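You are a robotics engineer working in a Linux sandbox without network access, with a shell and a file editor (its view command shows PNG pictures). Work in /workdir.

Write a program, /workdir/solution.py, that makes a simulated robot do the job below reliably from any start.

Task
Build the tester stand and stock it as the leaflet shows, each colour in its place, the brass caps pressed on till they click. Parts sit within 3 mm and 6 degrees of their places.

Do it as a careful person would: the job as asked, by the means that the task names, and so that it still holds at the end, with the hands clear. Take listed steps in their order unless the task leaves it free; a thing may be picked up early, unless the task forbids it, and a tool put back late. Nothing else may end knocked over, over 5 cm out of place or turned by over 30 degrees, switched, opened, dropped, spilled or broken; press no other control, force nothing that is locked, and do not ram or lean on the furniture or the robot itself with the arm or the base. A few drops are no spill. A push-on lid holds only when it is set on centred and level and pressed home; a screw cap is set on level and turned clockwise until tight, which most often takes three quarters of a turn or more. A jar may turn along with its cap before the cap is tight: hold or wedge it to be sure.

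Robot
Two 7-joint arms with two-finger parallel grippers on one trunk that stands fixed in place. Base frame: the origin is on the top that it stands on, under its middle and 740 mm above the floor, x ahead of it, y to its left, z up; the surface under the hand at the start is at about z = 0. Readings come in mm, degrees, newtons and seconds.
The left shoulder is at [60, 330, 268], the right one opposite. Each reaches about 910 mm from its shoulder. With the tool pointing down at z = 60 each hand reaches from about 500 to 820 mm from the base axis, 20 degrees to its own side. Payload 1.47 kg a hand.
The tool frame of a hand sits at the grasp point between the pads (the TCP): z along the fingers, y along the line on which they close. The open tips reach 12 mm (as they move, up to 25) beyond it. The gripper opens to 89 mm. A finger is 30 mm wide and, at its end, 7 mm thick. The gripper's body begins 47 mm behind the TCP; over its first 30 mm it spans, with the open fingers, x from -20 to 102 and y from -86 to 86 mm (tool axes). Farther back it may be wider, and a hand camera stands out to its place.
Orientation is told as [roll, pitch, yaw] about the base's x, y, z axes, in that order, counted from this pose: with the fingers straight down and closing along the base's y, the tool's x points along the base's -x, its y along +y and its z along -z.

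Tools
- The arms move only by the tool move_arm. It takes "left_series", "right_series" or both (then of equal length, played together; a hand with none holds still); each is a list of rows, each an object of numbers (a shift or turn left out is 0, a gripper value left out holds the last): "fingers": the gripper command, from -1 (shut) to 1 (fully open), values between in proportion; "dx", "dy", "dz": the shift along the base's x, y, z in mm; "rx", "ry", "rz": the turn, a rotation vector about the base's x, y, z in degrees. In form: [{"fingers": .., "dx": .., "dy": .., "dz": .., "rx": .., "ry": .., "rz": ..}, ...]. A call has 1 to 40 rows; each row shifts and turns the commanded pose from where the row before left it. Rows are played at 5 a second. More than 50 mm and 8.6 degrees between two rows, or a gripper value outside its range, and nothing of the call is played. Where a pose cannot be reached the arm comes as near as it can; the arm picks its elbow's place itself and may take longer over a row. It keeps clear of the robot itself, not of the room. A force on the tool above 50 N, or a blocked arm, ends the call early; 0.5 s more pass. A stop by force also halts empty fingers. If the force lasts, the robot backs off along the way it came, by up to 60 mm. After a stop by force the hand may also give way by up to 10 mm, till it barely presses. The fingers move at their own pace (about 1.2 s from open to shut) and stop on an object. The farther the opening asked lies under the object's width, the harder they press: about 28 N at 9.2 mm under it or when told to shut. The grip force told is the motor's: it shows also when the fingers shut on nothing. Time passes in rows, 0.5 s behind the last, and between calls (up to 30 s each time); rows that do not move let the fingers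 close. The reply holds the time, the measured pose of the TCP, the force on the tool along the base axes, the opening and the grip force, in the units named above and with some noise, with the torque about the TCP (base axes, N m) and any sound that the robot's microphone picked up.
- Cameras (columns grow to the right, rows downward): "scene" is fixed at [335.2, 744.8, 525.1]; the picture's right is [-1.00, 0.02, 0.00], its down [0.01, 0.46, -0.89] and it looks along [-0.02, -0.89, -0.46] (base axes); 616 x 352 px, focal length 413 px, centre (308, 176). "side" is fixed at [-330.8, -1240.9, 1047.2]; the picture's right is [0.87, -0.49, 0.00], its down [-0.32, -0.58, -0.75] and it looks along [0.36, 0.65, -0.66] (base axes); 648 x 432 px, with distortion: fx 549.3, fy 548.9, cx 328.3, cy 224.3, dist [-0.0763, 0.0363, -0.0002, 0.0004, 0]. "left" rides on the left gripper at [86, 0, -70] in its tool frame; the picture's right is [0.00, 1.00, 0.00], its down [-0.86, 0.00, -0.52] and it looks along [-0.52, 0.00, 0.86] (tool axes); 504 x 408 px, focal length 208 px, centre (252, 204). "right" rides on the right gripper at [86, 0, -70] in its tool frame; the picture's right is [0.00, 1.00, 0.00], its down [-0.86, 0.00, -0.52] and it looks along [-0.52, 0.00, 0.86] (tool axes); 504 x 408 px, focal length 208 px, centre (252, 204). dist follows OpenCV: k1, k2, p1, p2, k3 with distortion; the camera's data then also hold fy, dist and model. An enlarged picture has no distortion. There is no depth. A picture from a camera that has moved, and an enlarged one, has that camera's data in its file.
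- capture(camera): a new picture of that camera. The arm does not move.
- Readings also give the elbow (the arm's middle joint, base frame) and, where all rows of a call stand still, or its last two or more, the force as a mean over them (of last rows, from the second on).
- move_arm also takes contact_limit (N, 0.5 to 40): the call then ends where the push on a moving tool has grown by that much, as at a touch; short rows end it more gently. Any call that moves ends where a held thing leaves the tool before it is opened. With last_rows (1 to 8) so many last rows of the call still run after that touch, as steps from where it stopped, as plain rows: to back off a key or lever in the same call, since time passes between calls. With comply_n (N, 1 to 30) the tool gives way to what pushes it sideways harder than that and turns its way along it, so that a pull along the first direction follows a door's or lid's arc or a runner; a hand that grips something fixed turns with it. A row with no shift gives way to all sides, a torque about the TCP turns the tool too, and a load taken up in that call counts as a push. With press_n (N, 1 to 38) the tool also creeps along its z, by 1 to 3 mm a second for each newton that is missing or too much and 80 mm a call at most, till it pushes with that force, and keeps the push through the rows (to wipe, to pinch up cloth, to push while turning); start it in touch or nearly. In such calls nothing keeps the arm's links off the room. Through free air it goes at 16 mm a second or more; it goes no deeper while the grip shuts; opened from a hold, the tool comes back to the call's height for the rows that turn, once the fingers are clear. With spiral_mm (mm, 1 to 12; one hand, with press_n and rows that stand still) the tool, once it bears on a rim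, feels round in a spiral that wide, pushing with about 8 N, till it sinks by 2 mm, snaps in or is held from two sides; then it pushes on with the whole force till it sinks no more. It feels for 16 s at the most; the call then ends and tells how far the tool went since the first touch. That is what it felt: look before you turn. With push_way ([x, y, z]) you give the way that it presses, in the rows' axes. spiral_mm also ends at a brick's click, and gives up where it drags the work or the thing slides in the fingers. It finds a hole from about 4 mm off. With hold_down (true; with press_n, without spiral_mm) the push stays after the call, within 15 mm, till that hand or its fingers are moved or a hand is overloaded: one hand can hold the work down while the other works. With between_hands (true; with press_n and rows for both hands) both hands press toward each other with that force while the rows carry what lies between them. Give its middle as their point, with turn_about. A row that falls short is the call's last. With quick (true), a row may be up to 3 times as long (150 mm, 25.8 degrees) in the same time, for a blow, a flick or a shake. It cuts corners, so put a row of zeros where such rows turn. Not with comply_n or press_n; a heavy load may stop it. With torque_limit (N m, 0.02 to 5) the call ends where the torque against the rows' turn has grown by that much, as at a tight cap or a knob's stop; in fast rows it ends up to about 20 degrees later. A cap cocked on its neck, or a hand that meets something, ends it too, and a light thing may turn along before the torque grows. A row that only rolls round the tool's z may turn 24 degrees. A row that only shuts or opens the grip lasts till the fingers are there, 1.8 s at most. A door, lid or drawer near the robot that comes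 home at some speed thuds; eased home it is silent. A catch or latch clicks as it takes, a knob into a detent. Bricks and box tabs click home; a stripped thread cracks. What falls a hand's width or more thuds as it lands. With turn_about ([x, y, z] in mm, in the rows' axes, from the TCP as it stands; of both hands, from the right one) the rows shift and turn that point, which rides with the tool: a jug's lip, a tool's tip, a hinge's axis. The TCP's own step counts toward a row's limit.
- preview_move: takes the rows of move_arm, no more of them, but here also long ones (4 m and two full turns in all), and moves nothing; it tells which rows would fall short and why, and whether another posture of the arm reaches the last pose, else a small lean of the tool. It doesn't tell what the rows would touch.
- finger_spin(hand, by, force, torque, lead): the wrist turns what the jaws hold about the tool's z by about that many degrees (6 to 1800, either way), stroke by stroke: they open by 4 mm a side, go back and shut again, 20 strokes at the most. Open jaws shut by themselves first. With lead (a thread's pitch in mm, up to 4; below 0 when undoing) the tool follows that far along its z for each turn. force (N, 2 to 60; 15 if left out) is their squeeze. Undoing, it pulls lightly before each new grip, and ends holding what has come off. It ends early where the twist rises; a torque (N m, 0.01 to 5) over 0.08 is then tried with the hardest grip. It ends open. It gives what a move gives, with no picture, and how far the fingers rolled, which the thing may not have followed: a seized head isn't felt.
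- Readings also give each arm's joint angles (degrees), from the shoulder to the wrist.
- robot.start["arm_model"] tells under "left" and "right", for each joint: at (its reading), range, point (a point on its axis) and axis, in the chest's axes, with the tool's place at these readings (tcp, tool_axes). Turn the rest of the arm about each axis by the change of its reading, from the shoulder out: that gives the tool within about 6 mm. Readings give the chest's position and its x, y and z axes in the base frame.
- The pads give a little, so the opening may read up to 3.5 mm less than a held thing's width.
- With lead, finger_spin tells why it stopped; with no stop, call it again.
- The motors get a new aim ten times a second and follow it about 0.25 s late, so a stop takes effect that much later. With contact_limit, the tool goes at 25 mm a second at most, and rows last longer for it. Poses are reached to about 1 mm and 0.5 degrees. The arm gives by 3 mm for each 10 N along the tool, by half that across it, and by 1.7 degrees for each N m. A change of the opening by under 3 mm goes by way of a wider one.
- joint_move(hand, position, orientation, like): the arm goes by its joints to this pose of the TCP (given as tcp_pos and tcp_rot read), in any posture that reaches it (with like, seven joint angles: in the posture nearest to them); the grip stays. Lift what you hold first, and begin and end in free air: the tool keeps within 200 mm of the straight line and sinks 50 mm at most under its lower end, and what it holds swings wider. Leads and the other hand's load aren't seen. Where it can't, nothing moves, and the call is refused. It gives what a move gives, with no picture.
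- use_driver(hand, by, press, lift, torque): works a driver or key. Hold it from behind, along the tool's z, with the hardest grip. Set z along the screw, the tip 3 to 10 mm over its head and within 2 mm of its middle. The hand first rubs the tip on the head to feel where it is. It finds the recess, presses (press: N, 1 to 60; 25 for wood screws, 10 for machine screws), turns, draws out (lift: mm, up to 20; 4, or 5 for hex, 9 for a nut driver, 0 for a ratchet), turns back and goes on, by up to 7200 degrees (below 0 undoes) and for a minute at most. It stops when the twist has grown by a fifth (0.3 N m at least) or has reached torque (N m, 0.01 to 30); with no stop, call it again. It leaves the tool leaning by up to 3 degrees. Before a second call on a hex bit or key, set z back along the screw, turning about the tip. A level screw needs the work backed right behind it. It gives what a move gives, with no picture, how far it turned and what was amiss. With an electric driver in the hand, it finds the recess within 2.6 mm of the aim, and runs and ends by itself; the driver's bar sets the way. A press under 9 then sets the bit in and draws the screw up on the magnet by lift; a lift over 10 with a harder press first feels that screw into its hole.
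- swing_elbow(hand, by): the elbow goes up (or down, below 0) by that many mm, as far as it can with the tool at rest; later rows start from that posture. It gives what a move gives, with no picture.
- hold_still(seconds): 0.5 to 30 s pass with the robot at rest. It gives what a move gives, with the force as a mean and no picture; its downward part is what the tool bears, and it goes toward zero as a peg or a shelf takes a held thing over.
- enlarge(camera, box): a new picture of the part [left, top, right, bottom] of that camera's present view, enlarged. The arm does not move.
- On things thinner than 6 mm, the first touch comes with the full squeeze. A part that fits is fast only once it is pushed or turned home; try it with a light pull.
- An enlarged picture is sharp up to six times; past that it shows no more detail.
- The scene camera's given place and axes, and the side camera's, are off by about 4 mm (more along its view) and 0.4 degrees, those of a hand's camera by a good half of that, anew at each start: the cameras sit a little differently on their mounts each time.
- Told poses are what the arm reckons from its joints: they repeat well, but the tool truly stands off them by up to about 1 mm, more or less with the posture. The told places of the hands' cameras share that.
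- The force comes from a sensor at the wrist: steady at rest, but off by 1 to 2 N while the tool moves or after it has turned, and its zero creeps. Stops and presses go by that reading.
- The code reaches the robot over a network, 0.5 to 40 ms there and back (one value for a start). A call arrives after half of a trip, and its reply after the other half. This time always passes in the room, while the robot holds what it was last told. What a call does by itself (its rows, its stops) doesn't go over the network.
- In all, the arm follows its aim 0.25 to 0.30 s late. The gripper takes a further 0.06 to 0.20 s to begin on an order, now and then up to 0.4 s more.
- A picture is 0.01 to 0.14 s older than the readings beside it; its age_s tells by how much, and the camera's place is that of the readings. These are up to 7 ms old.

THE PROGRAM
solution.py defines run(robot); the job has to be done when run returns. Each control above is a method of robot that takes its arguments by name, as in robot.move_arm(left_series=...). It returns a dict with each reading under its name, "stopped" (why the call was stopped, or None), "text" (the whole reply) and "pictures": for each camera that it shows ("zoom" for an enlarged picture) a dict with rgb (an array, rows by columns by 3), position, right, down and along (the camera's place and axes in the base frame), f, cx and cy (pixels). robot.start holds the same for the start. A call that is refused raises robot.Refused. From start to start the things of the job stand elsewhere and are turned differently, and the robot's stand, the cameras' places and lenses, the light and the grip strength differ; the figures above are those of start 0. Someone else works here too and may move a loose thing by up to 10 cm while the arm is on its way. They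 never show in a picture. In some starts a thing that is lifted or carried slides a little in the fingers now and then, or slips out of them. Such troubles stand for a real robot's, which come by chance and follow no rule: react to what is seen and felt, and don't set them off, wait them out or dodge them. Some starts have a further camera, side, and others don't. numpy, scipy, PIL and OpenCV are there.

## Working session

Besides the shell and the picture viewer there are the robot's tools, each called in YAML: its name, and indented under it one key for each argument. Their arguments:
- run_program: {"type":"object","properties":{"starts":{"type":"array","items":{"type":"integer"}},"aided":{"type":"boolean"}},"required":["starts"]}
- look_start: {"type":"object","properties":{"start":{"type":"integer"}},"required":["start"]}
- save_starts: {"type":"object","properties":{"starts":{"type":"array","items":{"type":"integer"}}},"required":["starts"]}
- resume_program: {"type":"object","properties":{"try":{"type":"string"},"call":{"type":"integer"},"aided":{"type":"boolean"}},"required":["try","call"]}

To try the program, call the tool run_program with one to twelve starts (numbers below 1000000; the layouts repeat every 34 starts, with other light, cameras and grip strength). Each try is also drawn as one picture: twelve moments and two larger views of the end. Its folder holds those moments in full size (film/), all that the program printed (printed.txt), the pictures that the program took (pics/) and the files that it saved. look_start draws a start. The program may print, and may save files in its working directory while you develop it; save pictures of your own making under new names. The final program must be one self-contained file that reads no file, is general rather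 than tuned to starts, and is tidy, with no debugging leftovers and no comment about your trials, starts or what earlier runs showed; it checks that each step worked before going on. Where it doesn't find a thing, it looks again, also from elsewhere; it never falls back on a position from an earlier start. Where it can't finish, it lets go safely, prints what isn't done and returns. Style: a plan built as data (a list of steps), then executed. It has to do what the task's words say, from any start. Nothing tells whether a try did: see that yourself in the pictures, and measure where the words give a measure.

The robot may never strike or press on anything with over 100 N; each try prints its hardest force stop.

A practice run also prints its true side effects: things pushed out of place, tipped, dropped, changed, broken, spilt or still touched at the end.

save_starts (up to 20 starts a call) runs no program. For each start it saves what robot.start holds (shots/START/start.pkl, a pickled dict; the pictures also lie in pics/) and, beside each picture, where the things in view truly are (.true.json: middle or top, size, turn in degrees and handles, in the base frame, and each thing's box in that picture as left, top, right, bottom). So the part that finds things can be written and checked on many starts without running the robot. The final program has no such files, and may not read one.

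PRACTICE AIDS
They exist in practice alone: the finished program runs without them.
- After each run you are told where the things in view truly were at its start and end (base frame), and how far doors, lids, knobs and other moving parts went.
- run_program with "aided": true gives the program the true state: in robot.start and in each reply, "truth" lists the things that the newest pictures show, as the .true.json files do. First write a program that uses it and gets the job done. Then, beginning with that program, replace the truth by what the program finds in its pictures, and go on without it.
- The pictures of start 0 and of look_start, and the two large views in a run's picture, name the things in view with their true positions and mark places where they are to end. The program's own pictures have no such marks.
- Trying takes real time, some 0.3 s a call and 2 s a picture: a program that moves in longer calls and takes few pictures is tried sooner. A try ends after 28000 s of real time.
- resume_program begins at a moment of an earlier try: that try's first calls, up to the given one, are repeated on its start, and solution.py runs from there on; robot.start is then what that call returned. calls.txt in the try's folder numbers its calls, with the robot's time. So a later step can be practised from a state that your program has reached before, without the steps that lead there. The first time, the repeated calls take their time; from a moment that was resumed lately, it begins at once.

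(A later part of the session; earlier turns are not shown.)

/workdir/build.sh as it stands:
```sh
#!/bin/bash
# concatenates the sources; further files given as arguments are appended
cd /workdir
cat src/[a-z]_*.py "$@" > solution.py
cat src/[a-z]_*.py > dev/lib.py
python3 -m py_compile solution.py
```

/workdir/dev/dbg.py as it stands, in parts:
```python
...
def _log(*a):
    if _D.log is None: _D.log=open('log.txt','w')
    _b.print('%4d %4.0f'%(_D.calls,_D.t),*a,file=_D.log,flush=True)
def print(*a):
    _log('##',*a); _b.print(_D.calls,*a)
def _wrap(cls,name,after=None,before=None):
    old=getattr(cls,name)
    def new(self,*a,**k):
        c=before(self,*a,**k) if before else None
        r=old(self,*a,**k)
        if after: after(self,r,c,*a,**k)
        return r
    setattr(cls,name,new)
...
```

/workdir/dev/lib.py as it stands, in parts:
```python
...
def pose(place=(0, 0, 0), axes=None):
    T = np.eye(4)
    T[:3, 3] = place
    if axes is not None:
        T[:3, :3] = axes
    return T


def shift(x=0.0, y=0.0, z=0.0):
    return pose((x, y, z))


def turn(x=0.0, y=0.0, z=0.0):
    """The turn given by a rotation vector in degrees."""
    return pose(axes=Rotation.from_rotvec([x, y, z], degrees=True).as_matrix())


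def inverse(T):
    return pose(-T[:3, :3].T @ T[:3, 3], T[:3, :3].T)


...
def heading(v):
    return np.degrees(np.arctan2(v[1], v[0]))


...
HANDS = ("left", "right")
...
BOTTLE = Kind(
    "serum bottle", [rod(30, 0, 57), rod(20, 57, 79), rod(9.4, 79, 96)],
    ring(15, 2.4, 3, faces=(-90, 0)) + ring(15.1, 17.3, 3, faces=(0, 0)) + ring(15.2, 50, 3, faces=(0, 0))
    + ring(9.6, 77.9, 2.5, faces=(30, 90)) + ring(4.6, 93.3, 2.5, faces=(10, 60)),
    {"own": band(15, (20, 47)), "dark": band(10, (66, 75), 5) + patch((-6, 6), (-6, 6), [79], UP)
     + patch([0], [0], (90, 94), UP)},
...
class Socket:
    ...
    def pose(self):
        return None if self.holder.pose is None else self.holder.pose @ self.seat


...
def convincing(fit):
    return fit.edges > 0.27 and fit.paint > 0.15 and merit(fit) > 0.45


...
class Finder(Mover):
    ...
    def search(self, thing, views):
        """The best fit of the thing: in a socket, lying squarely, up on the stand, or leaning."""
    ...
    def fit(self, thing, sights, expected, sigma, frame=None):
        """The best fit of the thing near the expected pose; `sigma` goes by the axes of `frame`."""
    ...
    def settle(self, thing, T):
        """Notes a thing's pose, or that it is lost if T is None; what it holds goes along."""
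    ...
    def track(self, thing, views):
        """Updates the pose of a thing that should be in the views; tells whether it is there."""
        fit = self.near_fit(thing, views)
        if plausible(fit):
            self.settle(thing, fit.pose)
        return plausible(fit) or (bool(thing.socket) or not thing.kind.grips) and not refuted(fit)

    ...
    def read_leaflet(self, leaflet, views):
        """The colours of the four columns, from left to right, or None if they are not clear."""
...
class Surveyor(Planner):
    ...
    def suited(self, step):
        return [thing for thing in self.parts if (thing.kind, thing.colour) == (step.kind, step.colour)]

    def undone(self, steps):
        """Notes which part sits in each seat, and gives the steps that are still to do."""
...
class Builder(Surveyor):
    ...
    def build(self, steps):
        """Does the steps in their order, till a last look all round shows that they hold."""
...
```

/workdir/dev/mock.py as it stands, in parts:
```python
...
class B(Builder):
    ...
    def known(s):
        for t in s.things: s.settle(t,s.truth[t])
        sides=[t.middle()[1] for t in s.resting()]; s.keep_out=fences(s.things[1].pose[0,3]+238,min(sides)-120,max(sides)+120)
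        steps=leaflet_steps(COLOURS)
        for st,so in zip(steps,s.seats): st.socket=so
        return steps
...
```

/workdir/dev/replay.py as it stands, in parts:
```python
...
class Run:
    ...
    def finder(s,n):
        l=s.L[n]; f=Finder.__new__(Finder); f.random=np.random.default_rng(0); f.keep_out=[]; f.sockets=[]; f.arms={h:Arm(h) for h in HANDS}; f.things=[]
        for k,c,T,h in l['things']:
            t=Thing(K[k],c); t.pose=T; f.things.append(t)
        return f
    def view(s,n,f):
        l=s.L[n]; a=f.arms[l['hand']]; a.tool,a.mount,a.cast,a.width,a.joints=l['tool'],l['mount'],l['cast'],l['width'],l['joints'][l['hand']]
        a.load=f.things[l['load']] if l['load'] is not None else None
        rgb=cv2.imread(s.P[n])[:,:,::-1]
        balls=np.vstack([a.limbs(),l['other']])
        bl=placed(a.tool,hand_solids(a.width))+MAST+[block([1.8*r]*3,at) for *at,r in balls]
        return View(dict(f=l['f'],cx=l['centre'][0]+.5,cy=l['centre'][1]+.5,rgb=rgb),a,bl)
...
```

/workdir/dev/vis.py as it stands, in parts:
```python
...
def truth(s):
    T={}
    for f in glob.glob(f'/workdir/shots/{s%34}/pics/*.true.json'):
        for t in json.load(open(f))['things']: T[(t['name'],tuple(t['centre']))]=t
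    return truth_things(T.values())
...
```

```bash
cd /workdir/dev; cat > t36.py <<'E'
from replay import *
import os,time
for d in sorted(glob.glob('/workdir/runs/03[24]_*'))[int(sys.argv[1])::2]:
    if not os.path.exists(d+'/looks.pkl'): continue
    R=Run(d); ks=sorted(R.L); f=R.finder(ks[min(30,len(ks)-1)]); th=f.things[1]; T=th.pose
    sweep=[k for k in ks if R.L[k]['things'][0][2] is None][-8:]
    sweep=[k for k in sweep if R.L[k]['f']>215]
    vs=[R.view(n,f) for n in sweep]
    for h in HANDS: f.arms[h].mount=np.eye(4); f.arms[h].cast=[R.L[k] for k in ks[8:] if R.L[k]['hand']==h][0]['cast']
    for t in f.things[1:]: t.pose=None
    t0=time.process_time(); fit=f.search(th,vs); ok=convincing(fit) and fit.count>len(th.kind.edges)/8
    f.settle(th,fit.pose); f.track(th,vs)
    print(d[-12:],len(vs),ok,'%.2f %.2f n%d'%(fit.edges,fit.paint,fit.count),(th.pose-T)[:3,3],'%.1f'%(heading(th.pose[:3,0])-heading(T[:3,0])),f.read_leaflet(th,vs),'%.1fs'%(time.process_time()-t0),flush=True)
E
(python3 t36.py 0 > /tmp/a0.txt & python3 t36.py 1 > /tmp/a1.txt; wait); cat /tmp/a0.txt /tmp/a1.txt
sed -i 's/pose\[0,3\]+238/pose[0,3]+239/' mock.py
cat > t37.py <<'E'
from mock import *
import lib
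def run_case(n,case):
    b=B(n); steps=b.known(); out=[]; lib.print=lambda *x: out.append(' '.join(map(str,x)))
    base=b.truth[b.base]; yel=[t for t in b.parts if t.kind is BOTTLE and t.colour=='yellow'][0]
    old=b.way_out
    def way_out(arm):
        r=old(arm)
        if r is not None: b.moves.append('OUT %s'%r[:3,3])
        return r
    b.way_out=way_out
    def seat(k):
        st=steps[k]; th=[t for t in b.suited(st) if not t.socket or t.socket.holder is not b.base][0]; b.truth[th]=st.socket.pose(); b.settle(th,b.truth[th]); return th
    if case=='lean':
        b.truth[yel]=base@shift(-177,26,12)@turn(y=40); b.settle(yel,b.truth[yel]); yel.doubtful=True; k=3
    if case=='under':
        for k in range(6): seat(k)
        b.truth[yel]=base@shift(-233,26,24)@turn(y=82); b.settle(yel,b.truth[yel]); k=7
    if case=='shelf':
        sh=[seat(k) for k in range(6)][2]; M=base@shift(132,26,70)@turn(y=4.3)@shift(-132,-26,-70)@inverse(base)
        for t in b.parts:
            if t is sh or t.kind is BOTTLE and t is not yel: b.truth[t]=M@b.truth[t]; b.settle(t,b.truth[t])
        k=7
    t=time.process_time(); b.build(steps[:k]); print(n,case,'%.0fs'%(time.process_time()-t),b.moves,out,[str(s) for s in b.undone(steps[:k])],flush=True)
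for n in map(int,sys.argv[1:]):
    for case in ('lean','under','shelf'): run_case(n,case)
E
(python3 t37.py 7 13 > /tmp/a0.txt 2>&1 & python3 t37.py 10 14 > /tmp/a1.txt 2>&1; wait); cat /tmp/a0.txt /tmp/a1.txt
```

```text
/032_start68 8 True 0.57 0.97 n377 [-2.8  1.6 -3.5] 0.1 ['purple', 'pink', 'green', 'yellow'] 2.2s
/032_start70 8 True 0.54 0.98 n386 [-4.7  3.4  0.8] -0.7 ['purple', 'pink', 'green', 'yellow'] 2.2s
/032_start72 8 True 0.69 0.98 n431 [-4.   0.1 -1.6] -0.1 ['purple', 'pink', 'green', 'yellow'] 2.1s
/032_start75 8 True 0.64 0.95 n375 [-5.2 -4.1  0.5] 0.4 ['purple', 'pink', 'green', 'yellow'] 2.1s
/032_start79 8 True 0.55 0.97 n413 [-2.4  0.8 -4.7] -0.1 ['purple', 'pink', 'green', 'yellow'] 2.1s
/032_start86 8 True 0.60 0.98 n407 [-3.7  0.6 -5.2] -0.0 ['purple', 'pink', 'green', 'yellow'] 2.1s
034_start108 8 True 0.57 0.97 n416 [-6.6 -1.5 -6.5] 0.2 ['purple', 'pink', 'green', 'yellow'] 2.1s
034_start113 8 True 0.54 0.95 n414 [-5.7  1.1 -2.7] 0.6 ['purple', 'pink', 'green', 'yellow'] 2.1s
034_start116 8 True 0.61 0.91 n411 [-1.4  1.9 -3.9] 0.2 ['purple', 'pink', 'green', 'yellow'] 2.2s
034_start118 8 True 0.59 0.98 n398 [-3.6  0.5 -3.7] 0.1 ['purple', 'pink', 'green', 'yellow'] 2.1s
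034_start120 8 True 0.62 0.93 n406 [-4.9 -1.1 -1.7] 0.2 ['purple', 'pink', 'green', 'yellow'] 2.2s
034_start136 8 True 0.62 0.97 n378 [-3.9 -0.4 -1.5] -0.0 ['purple', 'pink', 'green', 'yellow'] 2.2s
/032_start69 8 True 0.52 0.97 n391 [-5.7  1.8 -2.9] 0.1 ['purple', 'pink', 'green', 'yellow'] 3.5s
/032_start71 8 True 0.60 0.98 n420 [-2.6  1.4 -2.4] -0.0 ['purple', 'pink', 'green', 'yellow'] 2.1s
/032_start73 8 True 0.47 0.97 n397 [-3.   6.1 -2.3] -0.7 ['purple', 'pink', 'green', 'yellow'] 8.8s
/032_start77 8 True 0.53 0.97 n378 [-1.8  4.  -0.8] -0.5 ['purple', 'pink', 'green', 'yellow'] 6.3s
/032_start80 8 True 0.53 0.98 n417 [-2.9 -0.  -3. ] -1.0 ['purple', 'pink', 'green', 'yellow'] 2.1s
/032_start87 8 True 0.55 0.96 n441 [-1.9  4.1 -3.6] 0.3 ['purple', 'pink', 'green', 'yellow'] 2.2s
034_start111 8 True 0.63 0.97 n397 [-3.2  1.2 -2.7] -0.0 ['purple', 'pink', 'green', 'yellow'] 2.2s
034_start115 8 True 0.52 0.98 n376 [-1.8  1.8 -1.4] 0.5 ['purple', 'pink', 'green', 'yellow'] 5.0s
034_start117 8 True 0.59 0.98 n436 [-1.7  0.  -2.1] 0.0 ['purple', 'pink', 'green', 'yellow'] 2.2s
034_start119 8 True 0.52 0.91 n388 [ 1.2  3.9 -5. ] 0.1 ['purple', 'pink', 'green', 'yellow'] 2.2s
034_start121 8 True 0.65 0.98 n441 [-3.6  2.4 -6.1] 0.3 ['purple', 'pink', 'green', 'yellow'] 2.2s
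034_start137 8 True 0.51 0.97 n376 [-1.   1.8 -3.3] 0.2 ['purple', 'pink', 'green', 'yellow'] 9.2s
7 lean 5s ['yellow serum bottle l0.6 w30 t39>0', 'cheek r1.3 w50 t0>0', 'cheek r1.3 w50 t0>0', 'shelf r0.2 w50 t0>0'] [] []
7 under 2s ['yellow serum bottle l6.8 w30 t81>0', 'OUT [-20.   0.   2.]'] [] []
7 shelf 18s ['purple serum bottle r0.7 w30 t4>0', 'pink serum bottle l0.7 w30 t4>0', 'green serum bottle r1.0 w30 t4>0', 'shelf r0.3 w50 t4>0', 'purple serum bottle r0.4 w30 t0>0', 'pink serum bottle l1.2 w30 t0>0', 'green serum bottle r1.1 w30 t0>0', 'yellow serum bottle l0.7 w30 t0>0'] [] []
13 lean 3s ['yellow serum bottle l0.5 w30 t40>0', 'cheek r0.6 w50 t0>0', 'cheek r1.1 w50 t0>0', 'shelf r0.4 w50 t0>0'] [] []
13 under 1s ['yellow serum bottle r5.2 w30 t82>0', 'OUT [14.1 14.1  2. ]'] [] []
13 shelf 13s ['purple serum bottle l0.7 w30 t4>0', 'pink serum bottle r1.0 w30 t4>0', 'green serum bottle r0.2 w30 t4>0', 'shelf r0.2 w50 t4>0', 'purple serum bottle r0.2 w30 t0>0', 'pink serum bottle r0.6 w30 t0>0', 'green serum bottle r0.2 w30 t0>0', 'yellow serum bottle r1.1 w30 t0>0'] [] []
10 lean 5s ['yellow serum bottle l0.3 w30 t39>0', 'cheek r0.6 w50 t0>0', 'cheek l1.7 w50 t0>0', 'shelf r0.6 w50 t4>0'] [] []
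10 under 1s ['yellow serum bottle r5.1 w30 t81>0', 'OUT [14.1 14.1  2. ]'] [] []
10 shelf 13s ['purple serum bottle l0.7 w30 t4>0', 'pink serum bottle l0.4 w30 t4>0', 'green serum bottle l0.8 w30 t4>0', 'shelf l0.4 w50 t4>0', 'purple serum bottle l0.4 w30 t0>0', 'pink serum bottle l0.3 w30 t0>0', 'green serum bottle l0.7 w30 t0>0', 'yellow serum bottle r0.7 w30 t0>0'] [] []
14 lean 6s ['yellow serum bottle l0.4 w30 t40>0', 'cheek r0.6 w50 t0>0', 'cheek r1.1 w50 t0>0', 'shelf r0.3 w50 t8>0'] [] []
14 under 1s ['yellow serum bottle r5.2 w30 t82>0', 'OUT [-7.7 18.5  2. ]'] [] []
14 shelf 13s ['purple serum bottle l0.7 w30 t4>0', 'pink serum bottle r1.0 w30 t4>0', 'green serum bottle l0.7 w30 t4>0', 'shelf l0.4 w50 t4>0', 'purple serum bottle l0.2 w30 t0>0', 'pink serum bottle r1.1 w30 t0>0', 'green serum bottle l0.7 w30 t0>0', 'yellow serum bottle l0.4 w30 t0>0'] [] []
```

```bash
cd /workdir; cat >> dev/dbg.py <<'E'
_wrap(Planner,'way_out',lambda m,r,c,arm:r is not None and _log('WAYOUT',arm.load,r[:3,3]))
_wrap(Builder,'uncover',lambda m,r,c,step,seat,th:r and _log('UNCOVERED',th))
E
./build.sh dev/dbg.py
```

```text
(no output)
```

run_program:
  starts: [32,33,122,156,164,140,148,155,138,139,141,143]

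```text
start 32: the program ran to its end; ended at 959 s after 595 calls; force stops 0; side effects: none; picture: runs/038_start32/film.png
truly, at the start (base frame, mm): tester stand base middle [278.0, -121.0, 13.0], turned -88.0 degrees; shelf cheek middle [240.0, -395.0, 49.0], turned -90.0 degrees; forked post middle [460.0, -395.0, 120.0], turned -90.0 degrees; shelf cheek middle [325.0, -395.0, 49.0], turned -90.0 degrees; forked post middle [460.0, -340.0, 120.0], turned -90.0 degrees; bottle shelf middle [227.0, -580.0, 10.0], turned 0.0 degrees; header sign middle [345.0, -450.0, 35.0], turned 0.0 degrees; purple serum tester middle [460.0, -138.0, 48.0], turned -149.0 degrees; purple cream tester middle [195.0, 271.0, 26.0], turned -175.0 degrees; purple name plate middle [335.0, -337.0, 26.0], turned -90.0 degrees; pink serum tester middle [403.0, 351.0, 15.0], turned 176.0 degrees; pink cream tester middle [313.0, 325.0, 20.0], turned -34.0 degrees; pink name plate middle [225.0, -337.0, 26.0], turned -90.0 degrees; green serum tester middle [368.0, 67.0, 57.0], turned -67.0 degrees; green cream tester middle [283.0, 214.0, 29.0], turned 116.0 degrees; green name plate middle [390.0, -337.0, 26.0], turned -90.0 degrees
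truly, at the end (base frame, mm): tester stand base middle [278.0, -121.0, 13.0], turned -88.0 degrees; shelf cheek middle [308.0, -253.0, 50.0], turned 92.0 degrees; forked post middle [351.0, -229.0, 121.0], turned -88.0 degrees; shelf cheek middle [300.0, 11.0, 50.0], turned 92.0 degrees; forked post middle [344.0, -9.0, 121.0], turned -88.0 degrees; bottle shelf middle [304.0, -121.0, 80.0], turned 92.0 degrees; header sign middle [348.0, -119.0, 192.0], turned -88.0 degrees; purple serum tester middle [302.0, -28.0, 123.0], turned 100.0 degrees; purple cream tester middle [242.0, -29.0, 30.0], turned 30.0 degrees; purple name plate middle [202.0, -31.0, 27.0], turned 92.0 degrees; pink serum tester middle [304.0, -90.0, 123.0], turned -55.0 degrees; pink cream tester middle [244.0, -92.0, 30.0], turned 134.0 degrees; pink name plate middle [205.0, -93.0, 27.0], turned 92.0 degrees; green serum tester middle [306.0, -153.0, 123.0], turned 47.0 degrees; green cream tester middle [247.0, -154.0, 30.0], turned -113.0 degrees; green name plate middle [207.0, -154.0, 27.0], turned -88.0 degrees
123 purple serum bottle at -93 mm: the purple serum bottle slipped out of the fingers
445 forked post at -110 mm: the forked post slipped out of the fingers
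595 The stand is built and stocked.

start 33: the program ran to its end; ended at 924 s after 575 calls; force stops 0; side effects: none; picture: runs/038_start33/film.png
truly, at the start (base frame, mm): tester stand base middle [268.0, -66.0, 13.0], turned -91.0 degrees; shelf cheek middle [259.0, -337.0, 49.0], turned -95.0 degrees; forked post middle [478.0, -358.0, 120.0], turned -95.0 degrees; shelf cheek middle [343.0, -345.0, 49.0], turned -95.0 degrees; forked post middle [483.0, -303.0, 120.0], turned -95.0 degrees; bottle shelf middle [293.0, -466.0, 19.0], turned 180.0 degrees; header sign middle [358.0, -402.0, 35.0], turned -5.0 degrees; purple serum tester middle [425.0, -116.0, 48.0], turned 39.0 degrees; purple cream tester middle [223.0, 382.0, 25.0], turned 168.0 degrees; purple name plate middle [359.0, -288.0, 26.0], turned -95.0 degrees; pink serum tester middle [229.0, 286.0, 57.0], turned -4.0 degrees; pink cream tester middle [482.0, -52.0, 20.0], turned 175.0 degrees; pink name plate middle [249.0, -278.0, 26.0], turned -95.0 degrees; green serum tester middle [110.0, -43.0, 48.0], turned 77.0 degrees; green cream tester middle [127.0, 163.0, 20.0], turned 163.0 degrees; green name plate middle [414.0, -294.0, 26.0], turned -95.0 degrees
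truly, at the end (base frame, mm): tester stand base middle [268.0, -66.0, 13.0], turned -91.0 degrees; shelf cheek middle [297.0, 66.0, 50.0], turned -91.0 degrees; forked post middle [336.0, -177.0, 121.0], turned 89.0 degrees; shelf cheek middle [291.0, -198.0, 50.0], turned -91.0 degrees; forked post middle [340.0, 43.0, 121.0], turned -91.0 degrees; bottle shelf middle [295.0, -66.0, 80.0], turned 89.0 degrees; header sign middle [338.0, -67.0, 192.0], turned -91.0 degrees; purple serum tester middle [297.0, 27.0, 123.0], turned 65.0 degrees; purple cream tester middle [238.0, 28.0, 30.0], turned 16.0 degrees; purple name plate middle [197.0, 28.0, 27.0], turned -91.0 degrees; pink serum tester middle [296.0, -35.0, 123.0], turned -112.0 degrees; pink cream tester middle [236.0, -34.0, 30.0], turned 46.0 degrees; pink name plate middle [196.0, -34.0, 27.0], turned 89.0 degrees; green serum tester middle [295.0, -97.0, 123.0], turned -17.0 degrees; green cream tester middle [235.0, -96.0, 30.0], turned -9.0 degrees; green name plate middle [195.0, -96.0, 27.0], turned -91.0 degrees
526 brass cap at +110 mm: the brass cap is not where it was
575 The stand is built and stocked.

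start 122: the program ran to its end; ended at 912 s after 566 calls; force stops 0; side effects: none; picture: runs/038_start122/film.png
truly, at the start (base frame, mm): tester stand base middle [280.0, -120.0, 13.0], turned -90.0 degrees; shelf cheek middle [240.0, -395.0, 49.0], turned -90.0 degrees; forked post middle [460.0, -395.0, 120.0], turned -90.0 degrees; shelf cheek middle [325.0, -395.0, 49.0], turned -90.0 degrees; forked post middle [460.0, -340.0, 120.0], turned -90.0 degrees; bottle shelf middle [345.0, -513.0, 19.0], turned 0.0 degrees; header sign middle [345.0, -450.0, 35.0], turned 0.0 degrees; purple serum tester middle [346.0, 189.0, 57.0], turned -146.0 degrees; purple cream tester middle [439.0, 309.0, 25.0], turned 5.0 degrees; purple name plate middle [335.0, -337.0, 26.0], turned -90.0 degrees; pink serum tester middle [414.0, -1.0, 48.0], turned -138.0 degrees; pink cream tester middle [114.0, 206.0, 20.0], turned 88.0 degrees; pink name plate middle [225.0, -337.0, 26.0], turned -90.0 degrees; green serum tester middle [542.0, -134.0, 48.0], turned -113.0 degrees; green cream tester middle [434.0, 220.0, 29.0], turned 152.0 degrees; green name plate middle [390.0, -337.0, 26.0], turned -90.0 degrees
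truly, at the end (base frame, mm): tester stand base middle [280.0, -120.0, 13.0], turned -90.0 degrees; shelf cheek middle [307.0, -252.0, 50.0], turned 90.0 degrees; forked post middle [350.0, -10.0, 121.0], turned -90.0 degrees; shelf cheek middle [306.0, 12.0, 50.0], turned 90.0 degrees; forked post middle [350.0, -230.0, 121.0], turned -90.0 degrees; bottle shelf middle [307.0, -119.0, 80.0], turned -90.0 degrees; header sign middle [351.0, -119.0, 192.0], turned 90.0 degrees; purple serum tester middle [308.0, -26.0, 123.0], turned -174.0 degrees; purple cream tester middle [249.0, -27.0, 30.0], turned -56.0 degrees; purple name plate middle [208.0, -26.0, 27.0], turned 90.0 degrees; pink serum tester middle [307.0, -88.0, 123.0], turned 33.0 degrees; pink cream tester middle [249.0, -89.0, 30.0], turned 29.0 degrees; pink name plate middle [208.0, -89.0, 27.0], turned 90.0 degrees; green serum tester middle [308.0, -150.0, 123.0], turned -27.0 degrees; green cream tester middle [248.0, -151.0, 30.0], turned -82.0 degrees; green name plate middle [208.0, -150.0, 27.0], turned -90.0 degrees
566 The stand is built and stocked.

start 156: the program ran to its end; ended at 940 s after 581 calls; force stops 0; side effects: none; picture: runs/038_start156/film.png
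truly, at the start (base frame, mm): tester stand base middle [280.0, -120.0, 13.0], turned -90.0 degrees; shelf cheek middle [240.0, -395.0, 49.0], turned -90.0 degrees; forked post middle [460.0, -395.0, 120.0], turned -90.0 degrees; shelf cheek middle [325.0, -395.0, 49.0], turned -90.0 degrees; forked post middle [460.0, -340.0, 120.0], turned -90.0 degrees; bottle shelf middle [345.0, -513.0, 19.0], turned 0.0 degrees; header sign middle [345.0, -450.0, 35.0], turned 0.0 degrees; purple serum tester middle [346.0, 189.0, 57.0], turned -146.0 degrees; purple cream tester middle [439.0, 309.0, 25.0], turned 5.0 degrees; purple name plate middle [335.0, -337.0, 26.0], turned -90.0 degrees; pink serum tester middle [414.0, -1.0, 48.0], turned -138.0 degrees; pink cream tester middle [114.0, 206.0, 20.0], turned 88.0 degrees; pink name plate middle [225.0, -337.0, 26.0], turned -90.0 degrees; green serum tester middle [542.0, -134.0, 48.0], turned -113.0 degrees; green cream tester middle [434.0, 220.0, 29.0], turned 152.0 degrees; green name plate middle [390.0, -337.0, 26.0], turned -90.0 degrees
truly, at the end (base frame, mm): tester stand base middle [280.0, -120.0, 13.0], turned -90.0 degrees; shelf cheek middle [306.0, -252.0, 50.0], turned 90.0 degrees; forked post middle [350.0, -10.0, 121.0], turned 90.0 degrees; shelf cheek middle [306.0, 12.0, 50.0], turned 90.0 degrees; forked post middle [350.0, -230.0, 121.0], turned -90.0 degrees; bottle shelf middle [307.0, -119.0, 80.0], turned 90.0 degrees; header sign middle [350.0, -120.0, 192.0], turned 90.0 degrees; purple serum tester middle [307.0, -26.0, 123.0], turned -66.0 degrees; purple cream tester middle [249.0, -27.0, 30.0], turned 135.0 degrees; purple name plate middle [208.0, -27.0, 27.0], turned 90.0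 degrees; pink serum tester middle [307.0, -88.0, 123.0], turned -97.0 degrees; pink cream tester middle [248.0, -89.0, 30.0], turned -58.0 degrees; pink name plate middle [208.0, -89.0, 27.0], turned 90.0 degrees; green serum tester middle [307.0, -150.0, 123.0], turned -40.0 degrees; green cream tester middle [248.0, -151.0, 30.0], turned -104.0 degrees; green name plate middle [208.0, -151.0, 27.0], turned -90.0 degrees
540 brass cap at +110 mm: the brass cap is not where it was
581 The stand is built and stocked.

start 164: the program ran to its end; ended at 960 s after 607 calls; force stops 0; side effects: none; picture: runs/038_start164/film.png
truly, at the start (base frame, mm): tester stand base middle [532.0, -157.0, 13.0], turned -1.0 degrees; shelf cheek middle [233.0, -399.0, 49.0], turned -92.0 degrees; forked post middle [453.0, -408.0, 120.0], turned -92.0 degrees; shelf cheek middle [318.0, -402.0, 49.0], turned -92.0 degrees; forked post middle [455.0, -353.0, 120.0], turned -92.0 degrees; bottle shelf middle [305.0, -595.0, 16.0], turned -144.0 degrees; header sign middle [336.0, -458.0, 35.0], turned -2.0 degrees; purple serum tester middle [382.0, 121.0, 57.0], turned -163.0 degrees; purple cream tester middle [389.0, 392.0, 20.0], turned 124.0 degrees; purple name plate middle [331.0, -345.0, 26.0], turned -92.0 degrees; pink serum tester middle [298.0, 164.0, 57.0], turned -163.0 degrees; pink cream tester middle [233.0, -166.0, 20.0], turned -136.0 degrees; pink name plate middle [221.0, -340.0, 26.0], turned -92.0 degrees; green serum tester middle [292.0, 7.0, 48.0], turned -177.0 degrees; green cream tester middle [185.0, -35.0, 20.0], turned -175.0 degrees; green name plate middle [386.0, -347.0, 26.0], turned -92.0 degrees
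truly, at the end (base frame, mm): tester stand base middle [532.0, -157.0, 13.0], turned -1.0 degrees; shelf cheek middle [665.0, -134.0, 50.0], turned 179.0 degrees; forked post middle [644.0, -90.0, 121.0], turned 179.0 degrees; shelf cheek middle [401.0, -129.0, 50.0], turned -1.0 degrees; forked post middle [424.0, -85.0, 121.0], turned 179.0 degrees; bottle shelf middle [534.0, -131.0, 80.0], turned -1.0 degrees; header sign middle [534.0, -87.0, 192.0], turned 179.0 degrees; purple serum tester middle [441.0, -129.0, 123.0], turned 136.0 degrees; purple cream tester middle [439.0, -188.0, 30.0], turned -69.0 degrees; purple name plate middle [438.0, -227.0, 27.0], turned 179.0 degrees; pink serum tester middle [502.0, -130.0, 123.0], turned -153.0 degrees; pink cream tester middle [500.0, -189.0, 30.0], turned 112.0 degrees; pink name plate middle [500.0, -229.0, 27.0], turned 179.0 degrees; green serum tester middle [565.0, -131.0, 123.0], turned -118.0 degrees; green cream tester middle [563.0, -190.0, 30.0], turned 85.0 degrees; green name plate middle [562.0, -230.0, 27.0], turned -1.0 degrees
607 The stand is built and stocked.

start 140: the program ran to its end; ended at 892 s after 562 calls; force stops 0; side effects: none; picture: runs/038_start140/film.png
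truly, at the start (base frame, mm): tester stand base middle [228.0, -71.0, 13.0], turned -92.0 degrees; shelf cheek middle [194.0, -343.0, 49.0], turned -95.0 degrees; forked post middle [413.0, -361.0, 120.0], turned -95.0 degrees; shelf cheek middle [279.0, -350.0, 49.0], turned -95.0 degrees; forked post middle [418.0, -306.0, 120.0], turned -95.0 degrees; bottle shelf middle [283.0, -575.0, 15.0], turned 21.0 degrees; header sign middle [294.0, -406.0, 35.0], turned -5.0 degrees; purple serum tester middle [274.0, 229.0, 57.0], turned 162.0 degrees; purple cream tester middle [92.0, 76.0, 20.0], turned -3.0 degrees; purple name plate middle [294.0, -293.0, 26.0], turned -95.0 degrees; pink serum tester middle [334.0, 334.0, 57.0], turned 19.0 degrees; pink cream tester middle [270.0, 304.0, 29.0], turned 79.0 degrees; pink name plate middle [184.0, -284.0, 26.0], turned -95.0 degrees; green serum tester middle [348.0, 173.0, 57.0], turned 92.0 degrees; green cream tester middle [196.0, 302.0, 29.0], turned -160.0 degrees; green name plate middle [348.0, -297.0, 26.0], turned -95.0 degrees
truly, at the end (base frame, mm): tester stand base middle [228.0, -71.0, 13.0], turned -92.0 degrees; shelf cheek middle [251.0, -204.0, 50.0], turned -92.0 degrees; forked post middle [301.0, 36.0, 121.0], turned -92.0 degrees; shelf cheek middle [258.0, 60.0, 50.0], turned 88.0 degrees; forked post middle [295.0, -184.0, 121.0], turned 88.0 degrees; bottle shelf middle [255.0, -72.0, 80.0], turned -92.0 degrees; header sign middle [298.0, -74.0, 192.0], turned -92.0 degrees; purple serum tester middle [258.0, 21.0, 123.0], turned -88.0 degrees; purple cream tester middle [199.0, 23.0, 30.0], turned -4.0 degrees; purple name plate middle [159.0, 23.0, 27.0], turned -91.0 degrees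; pink serum tester middle [256.0, -42.0, 123.0], turned 111.0 degrees; pink cream tester middle [197.0, -40.0, 30.0], turned -59.0 degrees; pink name plate middle [158.0, -38.0, 27.0], turned -92.0 degrees; green serum tester middle [254.0, -104.0, 123.0], turned -54.0 degrees; green cream tester middle [196.0, -102.0, 30.0], turned -6.0 degrees; green name plate middle [156.0, -101.0, 27.0], turned -91.0 degrees
562 The stand is built and stocked.

start 148: the program ran to its end; ended at 1083 s after 697 calls; force stops 0; side effects: none; picture: runs/038_start148/film.png
truly, at the start (base frame, mm): tester stand base middle [237.0, -28.0, 13.0], turned 139.0 degrees; shelf cheek middle [240.0, -295.0, 49.0], turned -90.0 degrees; forked post middle [460.0, -295.0, 120.0], turned -90.0 degrees; shelf cheek middle [325.0, -295.0, 49.0], turned -90.0 degrees; forked post middle [460.0, -240.0, 120.0], turned -90.0 degrees; bottle shelf middle [285.0, -482.0, 15.0], turned -168.0 degrees; header sign middle [345.0, -350.0, 35.0], turned 0.0 degrees; purple serum tester middle [399.0, 466.0, 48.0], turned 31.0 degrees; purple cream tester middle [208.0, 349.0, 29.0], turned -116.0 degrees; purple name plate middle [335.0, -237.0, 26.0], turned -90.0 degrees; pink serum tester middle [316.0, 279.0, 57.0], turned 172.0 degrees; pink cream tester middle [273.0, 177.0, 29.0], turned 161.0 degrees; pink name plate middle [225.0, -237.0, 26.0], turned -90.0 degrees; green serum tester middle [538.0, -19.0, 48.0], turned 112.0 degrees; green cream tester middle [282.0, 461.0, 20.0], turned -45.0 degrees; green name plate middle [390.0, -237.0, 26.0], turned -90.0 degrees
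truly, at the end (base frame, mm): tester stand base middle [237.0, -28.0, 13.0], turned 139.0 degrees; shelf cheek middle [120.0, 38.0, 50.0], turned 139.0 degrees; forked post middle [275.0, -153.0, 121.0], turned -41.0 degrees; shelf cheek middle [320.0, -134.0, 50.0], turned 139.0 degrees; forked post middle [108.0, -9.0, 121.0], turned 139.0 degrees; bottle shelf middle [221.0, -48.0, 80.0], turned 139.0 degrees; header sign middle [192.0, -81.0, 192.0], turned -41.0 degrees; purple serum tester middle [291.0, -109.0, 123.0], turned -1.0 degrees; purple cream tester middle [329.0, -65.0, 30.0], turned -56.0 degrees; purple name plate middle [355.0, -35.0, 27.0], turned 139.0 degrees; pink serum tester middle [245.0, -69.0, 123.0], turned 112.0 degrees; pink cream tester middle [282.0, -24.0, 30.0], turned -121.0 degrees; pink name plate middle [308.0, 6.0, 27.0], turned -41.0 degrees; green serum tester middle [198.0, -28.0, 123.0], turned -13.0 degrees; green cream tester middle [235.0, 17.0, 30.0], turned 41.0 degrees; green name plate middle [261.0, 47.0, 27.0], turned 139.0 degrees
155 pink serum bottle at -31 mm: the pink serum bottle is not where it was
697 The stand is built and stocked.

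start 155: the program ran to its end; ended at 894 s after 561 calls; force stops 0; side effects: none; picture: runs/038_start155/film.png
truly, at the start (base frame, mm): tester stand base middle [280.0, -20.0, 13.0], turned -90.0 degrees; shelf cheek middle [240.0, -295.0, 49.0], turned -90.0 degrees; forked post middle [460.0, -295.0, 120.0], turned -90.0 degrees; shelf cheek middle [325.0, -295.0, 49.0], turned -90.0 degrees; forked post middle [460.0, -240.0, 120.0], turned -90.0 degrees; bottle shelf middle [427.0, -464.0, 17.0], turned -10.0 degrees; header sign middle [345.0, -350.0, 35.0], turned 0.0 degrees; purple serum tester middle [102.0, 164.0, 48.0], turned 121.0 degrees; purple cream tester middle [297.0, 229.0, 29.0], turned -40.0 degrees; purple name plate middle [335.0, -237.0, 26.0], turned -90.0 degrees; pink serum tester middle [409.0, 255.0, 57.0], turned -174.0 degrees; pink cream tester middle [122.0, -61.0, 20.0], turned 67.0 degrees; pink name plate middle [225.0, -237.0, 26.0], turned -90.0 degrees; green serum tester middle [184.0, 446.0, 48.0], turned 81.0 degrees; green cream tester middle [218.0, 189.0, 29.0], turned -59.0 degrees; green name plate middle [390.0, -237.0, 26.0], turned -90.0 degrees
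truly, at the end (base frame, mm): tester stand base middle [280.0, -20.0, 13.0], turned -90.0 degrees; shelf cheek middle [306.0, -152.0, 50.0], turned -90.0 degrees; forked post middle [350.0, 90.0, 121.0], turned -90.0 degrees; shelf cheek middle [306.0, 112.0, 50.0], turned 90.0 degrees; forked post middle [350.0, -130.0, 121.0], turned 90.0 degrees; bottle shelf middle [307.0, -21.0, 80.0], turned 90.0 degrees; header sign middle [350.0, -20.0, 192.0], turned 90.0 degrees; purple serum tester middle [307.0, 73.0, 123.0], turned 54.0 degrees; purple cream tester middle [248.0, 73.0, 30.0], turned -137.0 degrees; purple name plate middle [208.0, 73.0, 27.0], turned -90.0 degrees; pink serum tester middle [307.0, 10.0, 123.0], turned 114.0 degrees; pink cream tester middle [248.0, 12.0, 30.0], turned -106.0 degrees; pink name plate middle [208.0, 11.0, 27.0], turned 90.0 degrees; green serum tester middle [307.0, -52.0, 123.0], turned 177.0 degrees; green cream tester middle [248.0, -51.0, 30.0], turned 129.0 degrees; green name plate middle [208.0, -51.0, 27.0], turned -90.0 degrees
561 The stand is built and stocked.

start 138: the program ran to its end; ended at 913 s after 567 calls; force stops 0; side effects: none; picture: runs/038_start138/film.png
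truly, at the start (base frame, mm): tester stand base middle [415.0, -183.0, 13.0], turned 179.0 degrees; shelf cheek middle [240.0, -395.0, 49.0], turned -90.0 degrees; forked post middle [460.0, -395.0, 120.0], turned -90.0 degrees; shelf cheek middle [325.0, -395.0, 49.0], turned -90.0 degrees; forked post middle [460.0, -340.0, 120.0], turned -90.0 degrees; bottle shelf middle [378.0, -636.0, 10.0], turned -26.0 degrees; header sign middle [345.0, -450.0, 35.0], turned 0.0 degrees; purple serum tester middle [211.0, 158.0, 57.0], turned 77.0 degrees; purple cream tester middle [118.0, 193.0, 20.0], turned -121.0 degrees; purple name plate middle [335.0, -337.0, 26.0], turned -90.0 degrees; pink serum tester middle [234.0, 262.0, 57.0], turned 72.0 degrees; pink cream tester middle [132.0, -61.0, 20.0], turned 107.0 degrees; pink name plate middle [225.0, -337.0, 26.0], turned -90.0 degrees; green serum tester middle [191.0, 90.0, 57.0], turned -29.0 degrees; green cream tester middle [429.0, 144.0, 29.0], turned 85.0 degrees; green name plate middle [390.0, -337.0, 26.0], turned -90.0 degrees
truly, at the end (base frame, mm): tester stand base middle [415.0, -183.0, 13.0], turned 179.0 degrees; shelf cheek middle [283.0, -206.0, 50.0], turned -1.0 degrees; forked post middle [524.0, -255.0, 121.0], turned -1.0 degrees; shelf cheek middle [547.0, -211.0, 50.0], turned 179.0 degrees; forked post middle [304.0, -251.0, 121.0], turned -1.0 degrees; bottle shelf middle [416.0, -208.0, 80.0], turned -1.0 degrees; header sign middle [415.0, -253.0, 192.0], turned -1.0 degrees; purple serum tester middle [509.0, -210.0, 123.0], turned 159.0 degrees; purple cream tester middle [509.0, -154.0, 30.0], turned 2.0 degrees; purple name plate middle [510.0, -113.0, 27.0], turned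 -1.0 degrees; pink serum tester middle [447.0, -209.0, 123.0], turned 6.0 degrees; pink cream tester middle [447.0, -152.0, 30.0], turned -134.0 degrees; pink name plate middle [448.0, -111.0, 27.0], turned -1.0 degrees; green serum tester middle [385.0, -208.0, 123.0], turned 93.0 degrees; green cream tester middle [385.0, -151.0, 30.0], turned -154.0 degrees; green name plate middle [386.0, -110.0, 27.0], turned 179.0 degrees
52 cheek at -132 mm: the cheek slipped out of the fingers
567 The stand is built and stocked.

start 139: the program ran to its end; ended at 1010 s after 618 calls; force stops 0; side effects: none; picture: runs/038_start139/film.png
truly, at the start (base frame, mm): tester stand base middle [222.0, -107.0, 13.0], turned -95.0 degrees; shelf cheek middle [211.0, -392.0, 49.0], turned -94.0 degrees; forked post middle [430.0, -407.0, 120.0], turned -94.0 degrees; shelf cheek middle [296.0, -398.0, 49.0], turned -94.0 degrees; forked post middle [434.0, -352.0, 120.0], turned -94.0 degrees; bottle shelf middle [215.0, -515.0, 19.0], turned -5.0 degrees; header sign middle [312.0, -454.0, 35.0], turned -4.0 degrees; purple serum tester middle [155.0, 196.0, 57.0], turned 149.0 degrees; purple cream tester middle [34.0, 167.0, 20.0], turned -25.0 degrees; purple name plate middle [310.0, -340.0, 26.0], turned -94.0 degrees; pink serum tester middle [418.0, 354.0, 15.0], turned -179.0 degrees; pink cream tester middle [377.0, -111.0, 20.0], turned -4.0 degrees; pink name plate middle [200.0, -333.0, 26.0], turned -94.0 degrees; green serum tester middle [438.0, -185.0, 48.0], turned 104.0 degrees; green cream tester middle [243.0, 174.0, 29.0], turned 143.0 degrees; green name plate middle [365.0, -344.0, 26.0], turned -94.0 degrees
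truly, at the end (base frame, mm): tester stand base middle [222.0, -107.0, 13.0], turned -95.0 degrees; shelf cheek middle [237.0, -241.0, 50.0], turned 85.0 degrees; forked post middle [283.0, -223.0, 121.0], turned 85.0 degrees; shelf cheek middle [260.0, 22.0, 50.0], turned 85.0 degrees; forked post middle [302.0, -4.0, 121.0], turned -95.0 degrees; bottle shelf middle [249.0, -110.0, 80.0], turned 85.0 degrees; header sign middle [293.0, -114.0, 192.0], turned -95.0 degrees; purple serum tester middle [257.0, -18.0, 123.0], turned -139.0 degrees; purple cream tester middle [199.0, -11.0, 30.0], turned -67.0 degrees; purple name plate middle [159.0, -8.0, 27.0], turned -95.0 degrees; pink serum tester middle [252.0, -80.0, 123.0], turned -82.0 degrees; pink cream tester middle [193.0, -74.0, 30.0], turned 144.0 degrees; pink name plate middle [154.0, -71.0, 27.0], turned 85.0 degrees; green serum tester middle [247.0, -142.0, 123.0], turned 15.0 degrees; green cream tester middle [188.0, -136.0, 30.0], turned -59.0 degrees; green name plate middle [148.0, -132.0, 27.0], turned -95.0 degrees
394 green name plate at +31 mm: the green name plate slipped out of the fingers
618 The stand is built and stocked.

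start 141: the program ran to its end; ended at 892 s after 569 calls; force stops 0; side effects: none; picture: runs/038_start141/film.png
truly, at the start (base frame, mm): tester stand base middle [262.0, -122.0, 13.0], turned -90.0 degrees; shelf cheek middle [240.0, -395.0, 49.0], turned -90.0 degrees; forked post middle [460.0, -395.0, 120.0], turned -90.0 degrees; shelf cheek middle [325.0, -395.0, 49.0], turned -90.0 degrees; forked post middle [460.0, -340.0, 120.0], turned -90.0 degrees; bottle shelf middle [377.0, -566.0, 17.0], turned -24.0 degrees; header sign middle [345.0, -450.0, 35.0], turned 0.0 degrees; purple serum tester middle [328.0, 198.0, 57.0], turned 125.0 degrees; purple cream tester middle [225.0, 415.0, 20.0], turned -7.0 degrees; purple name plate middle [335.0, -337.0, 26.0], turned -90.0 degrees; pink serum tester middle [352.0, 357.0, 48.0], turned 72.0 degrees; pink cream tester middle [367.0, 95.0, 29.0], turned -115.0 degrees; pink name plate middle [225.0, -337.0, 26.0], turned -90.0 degrees; green serum tester middle [561.0, -167.0, 48.0], turned 38.0 degrees; green cream tester middle [139.0, 75.0, 20.0], turned -162.0 degrees; green name plate middle [390.0, -337.0, 26.0], turned -90.0 degrees
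truly, at the end (base frame, mm): tester stand base middle [262.0, -122.0, 13.0], turned -90.0 degrees; shelf cheek middle [289.0, -253.0, 50.0], turned 90.0 degrees; forked post middle [331.0, -11.0, 121.0], turned -89.0 degrees; shelf cheek middle [287.0, 11.0, 50.0], turned 90.0 degrees; forked post middle [333.0, -231.0, 121.0], turned -90.0 degrees; bottle shelf middle [288.0, -121.0, 80.0], turned -89.0 degrees; header sign middle [332.0, -121.0, 192.0], turned 90.0 degrees; purple serum tester middle [288.0, -28.0, 123.0], turned -150.0 degrees; purple cream tester middle [229.0, -29.0, 30.0], turned 154.0 degrees; purple name plate middle [189.0, -29.0, 27.0], turned 90.0 degrees; pink serum tester middle [288.0, -90.0, 123.0], turned -134.0 degrees; pink cream tester middle [229.0, -91.0, 30.0], turned 50.0 degrees; pink name plate middle [189.0, -91.0, 27.0], turned 90.0 degrees; green serum tester middle [289.0, -151.0, 123.0], turned -46.0 degrees; green cream tester middle [231.0, -153.0, 30.0], turned -14.0 degrees; green name plate middle [190.0, -153.0, 27.0], turned -90.0 degrees
569 The stand is built and stocked.

start 143: the program ran to its end; ended at 1093 s after 704 calls; force stops 0; side effects: none; picture: runs/038_start143/film.png
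truly, at the start (base frame, mm): tester stand base middle [219.0, -110.0, 13.0], turned 8.0 degrees; shelf cheek middle [234.0, -394.0, 49.0], turned -91.0 degrees; forked post middle [454.0, -399.0, 120.0], turned -91.0 degrees; shelf cheek middle [319.0, -396.0, 49.0], turned -91.0 degrees; forked post middle [455.0, -344.0, 120.0], turned -91.0 degrees; bottle shelf middle [382.0, -543.0, 19.0], turned -165.0 degrees; header sign middle [338.0, -451.0, 35.0], turned -1.0 degrees; purple serum tester middle [495.0, 190.0, 39.0], turned -91.0 degrees; purple cream tester middle [357.0, 68.0, 29.0], turned 9.0 degrees; purple name plate middle [330.0, -338.0, 26.0], turned -91.0 degrees; pink serum tester middle [378.0, 135.0, 57.0], turned 76.0 degrees; pink cream tester middle [523.0, -121.0, 20.0], turned 49.0 degrees; pink name plate middle [220.0, -335.0, 26.0], turned -91.0 degrees; green serum tester middle [424.0, -18.0, 48.0], turned 121.0 degrees; green cream tester middle [343.0, 344.0, 20.0], turned 110.0 degrees; green name plate middle [385.0, -339.0, 26.0], turned -91.0 degrees
truly, at the end (base frame, mm): tester stand base middle [219.0, -110.0, 13.0], turned 8.0 degrees; shelf cheek middle [347.0, -67.0, 50.0], turned 8.0 degrees; forked post middle [319.0, -25.0, 121.0], turned -172.0 degrees; shelf cheek middle [85.0, -103.0, 50.0], turned 8.0 degrees; forked post middle [100.0, -56.0, 121.0], turned -172.0 degrees; bottle shelf middle [216.0, -85.0, 80.0], turned -172.0 degrees; header sign middle [208.0, -41.0, 192.0], turned 8.0 degrees; purple serum tester middle [123.0, -98.0, 123.0], turned 65.0 degrees; purple cream tester middle [131.0, -154.0, 30.0], turned 20.0 degrees; purple name plate middle [136.0, -194.0, 27.0], turned -172.0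 degrees; pink serum tester middle [185.0, -90.0, 123.0], turned 149.0 degrees; pink cream tester middle [192.0, -146.0, 30.0], turned -130.0 degrees; pink name plate middle [198.0, -185.0, 27.0], turned -172.0 degrees; green serum tester middle [247.0, -81.0, 123.0], turned -91.0 degrees; green cream tester middle [254.0, -138.0, 30.0], turned 62.0 degrees; green name plate middle [260.0, -177.0, 27.0], turned 8.0 degrees
542 brass cap at +110 mm: the brass cap slipped out of the fingers
704 The stand is built and stocked.
```

```bash
cd /workdir && cat build.sh && ./build.sh && cp solution.py cand_1900.py && wc solution.py && awk 'length>120' solution.py | wc -l && python -m pyflakes solution.py 2>&1 | head; grep -n "#" solution.py | head -80
```

```text
#!/bin/bash
# concatenates the sources; further files given as arguments are appended
cd /workdir
cat src/[a-z]_*.py "$@" > solution.py
cat src/[a-z]_*.py > dev/lib.py
python3 -m py_compile solution.py
  2469  15885 125133 solution.py
0
python3.13: No module named pyflakes
17:# ---------------------------------------------------------------- poses
103:# ---------------------------------------------------------------- solids
189:# ---------------------------------------------------------------- the robot's body
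205:# The camera mast, the feet of the arms and the table top.
212:# Balls (x, y, z, radius) that fill the links of the right arm; the left is its mirror image.
353:# ---------------------------------------------------------------- the parts
354:# A part's frame has z up from the middle of its foot and x along its length. An edge sample
355:# is a point, a direction and the normals of the two faces that meet there; a paint sample
356:# is a point and a normal, filed under a tint ("own" stands for the colour of the thing).
433:# The jaws close along the part's y (across = 0) or x (across = 90) on `width`, `x` from its
434:# middle. The fingers go down to the height `tip`; slanted, they go `reach` past the middle.
557:# Where the rack holds its parts, and the size of each holder.
573:# The leaflet leans back; its plan view shows the colours of the four columns as discs.
668:# ---------------------------------------------------------------- seeing
670:# For each tint: its hue, how far that may be off, and the saturation from which it counts.
926:# A thing's pose starts at `pose` and is held near `expected` by `sigma`, along the axes of `frame`.
1006:# ---------------------------------------------------------------- moving
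1013:# Leeway to things, mast, own arm and other arm, of the hand and below it, that makes a posture easy.
1016:# Each search for a way tries so many more stopovers, which have a load so much above its ends.
1288:# ---------------------------------------------------------------- finding
1290:# How far a pose is expected to be off (shift, then turn), for each way that a thing is kept.
1624:# ---------------------------------------------------------------- choosing a grasp
1632:# The jaws come with `opening` and shut to `width`. `hold` is the part's pose in the tool frame,
1633:# `part` its pose on the table.
1690:    # The more whim, the less likely it is that a choice that has failed is made again, and
1691:    # the more of the margin between the arms is given up; the robot guards that one itself.
1931:# ---------------------------------------------------------------- the plan
1971:# ---------------------------------------------------------------- keeping track of the table
2081:# ---------------------------------------------------------------- building
```

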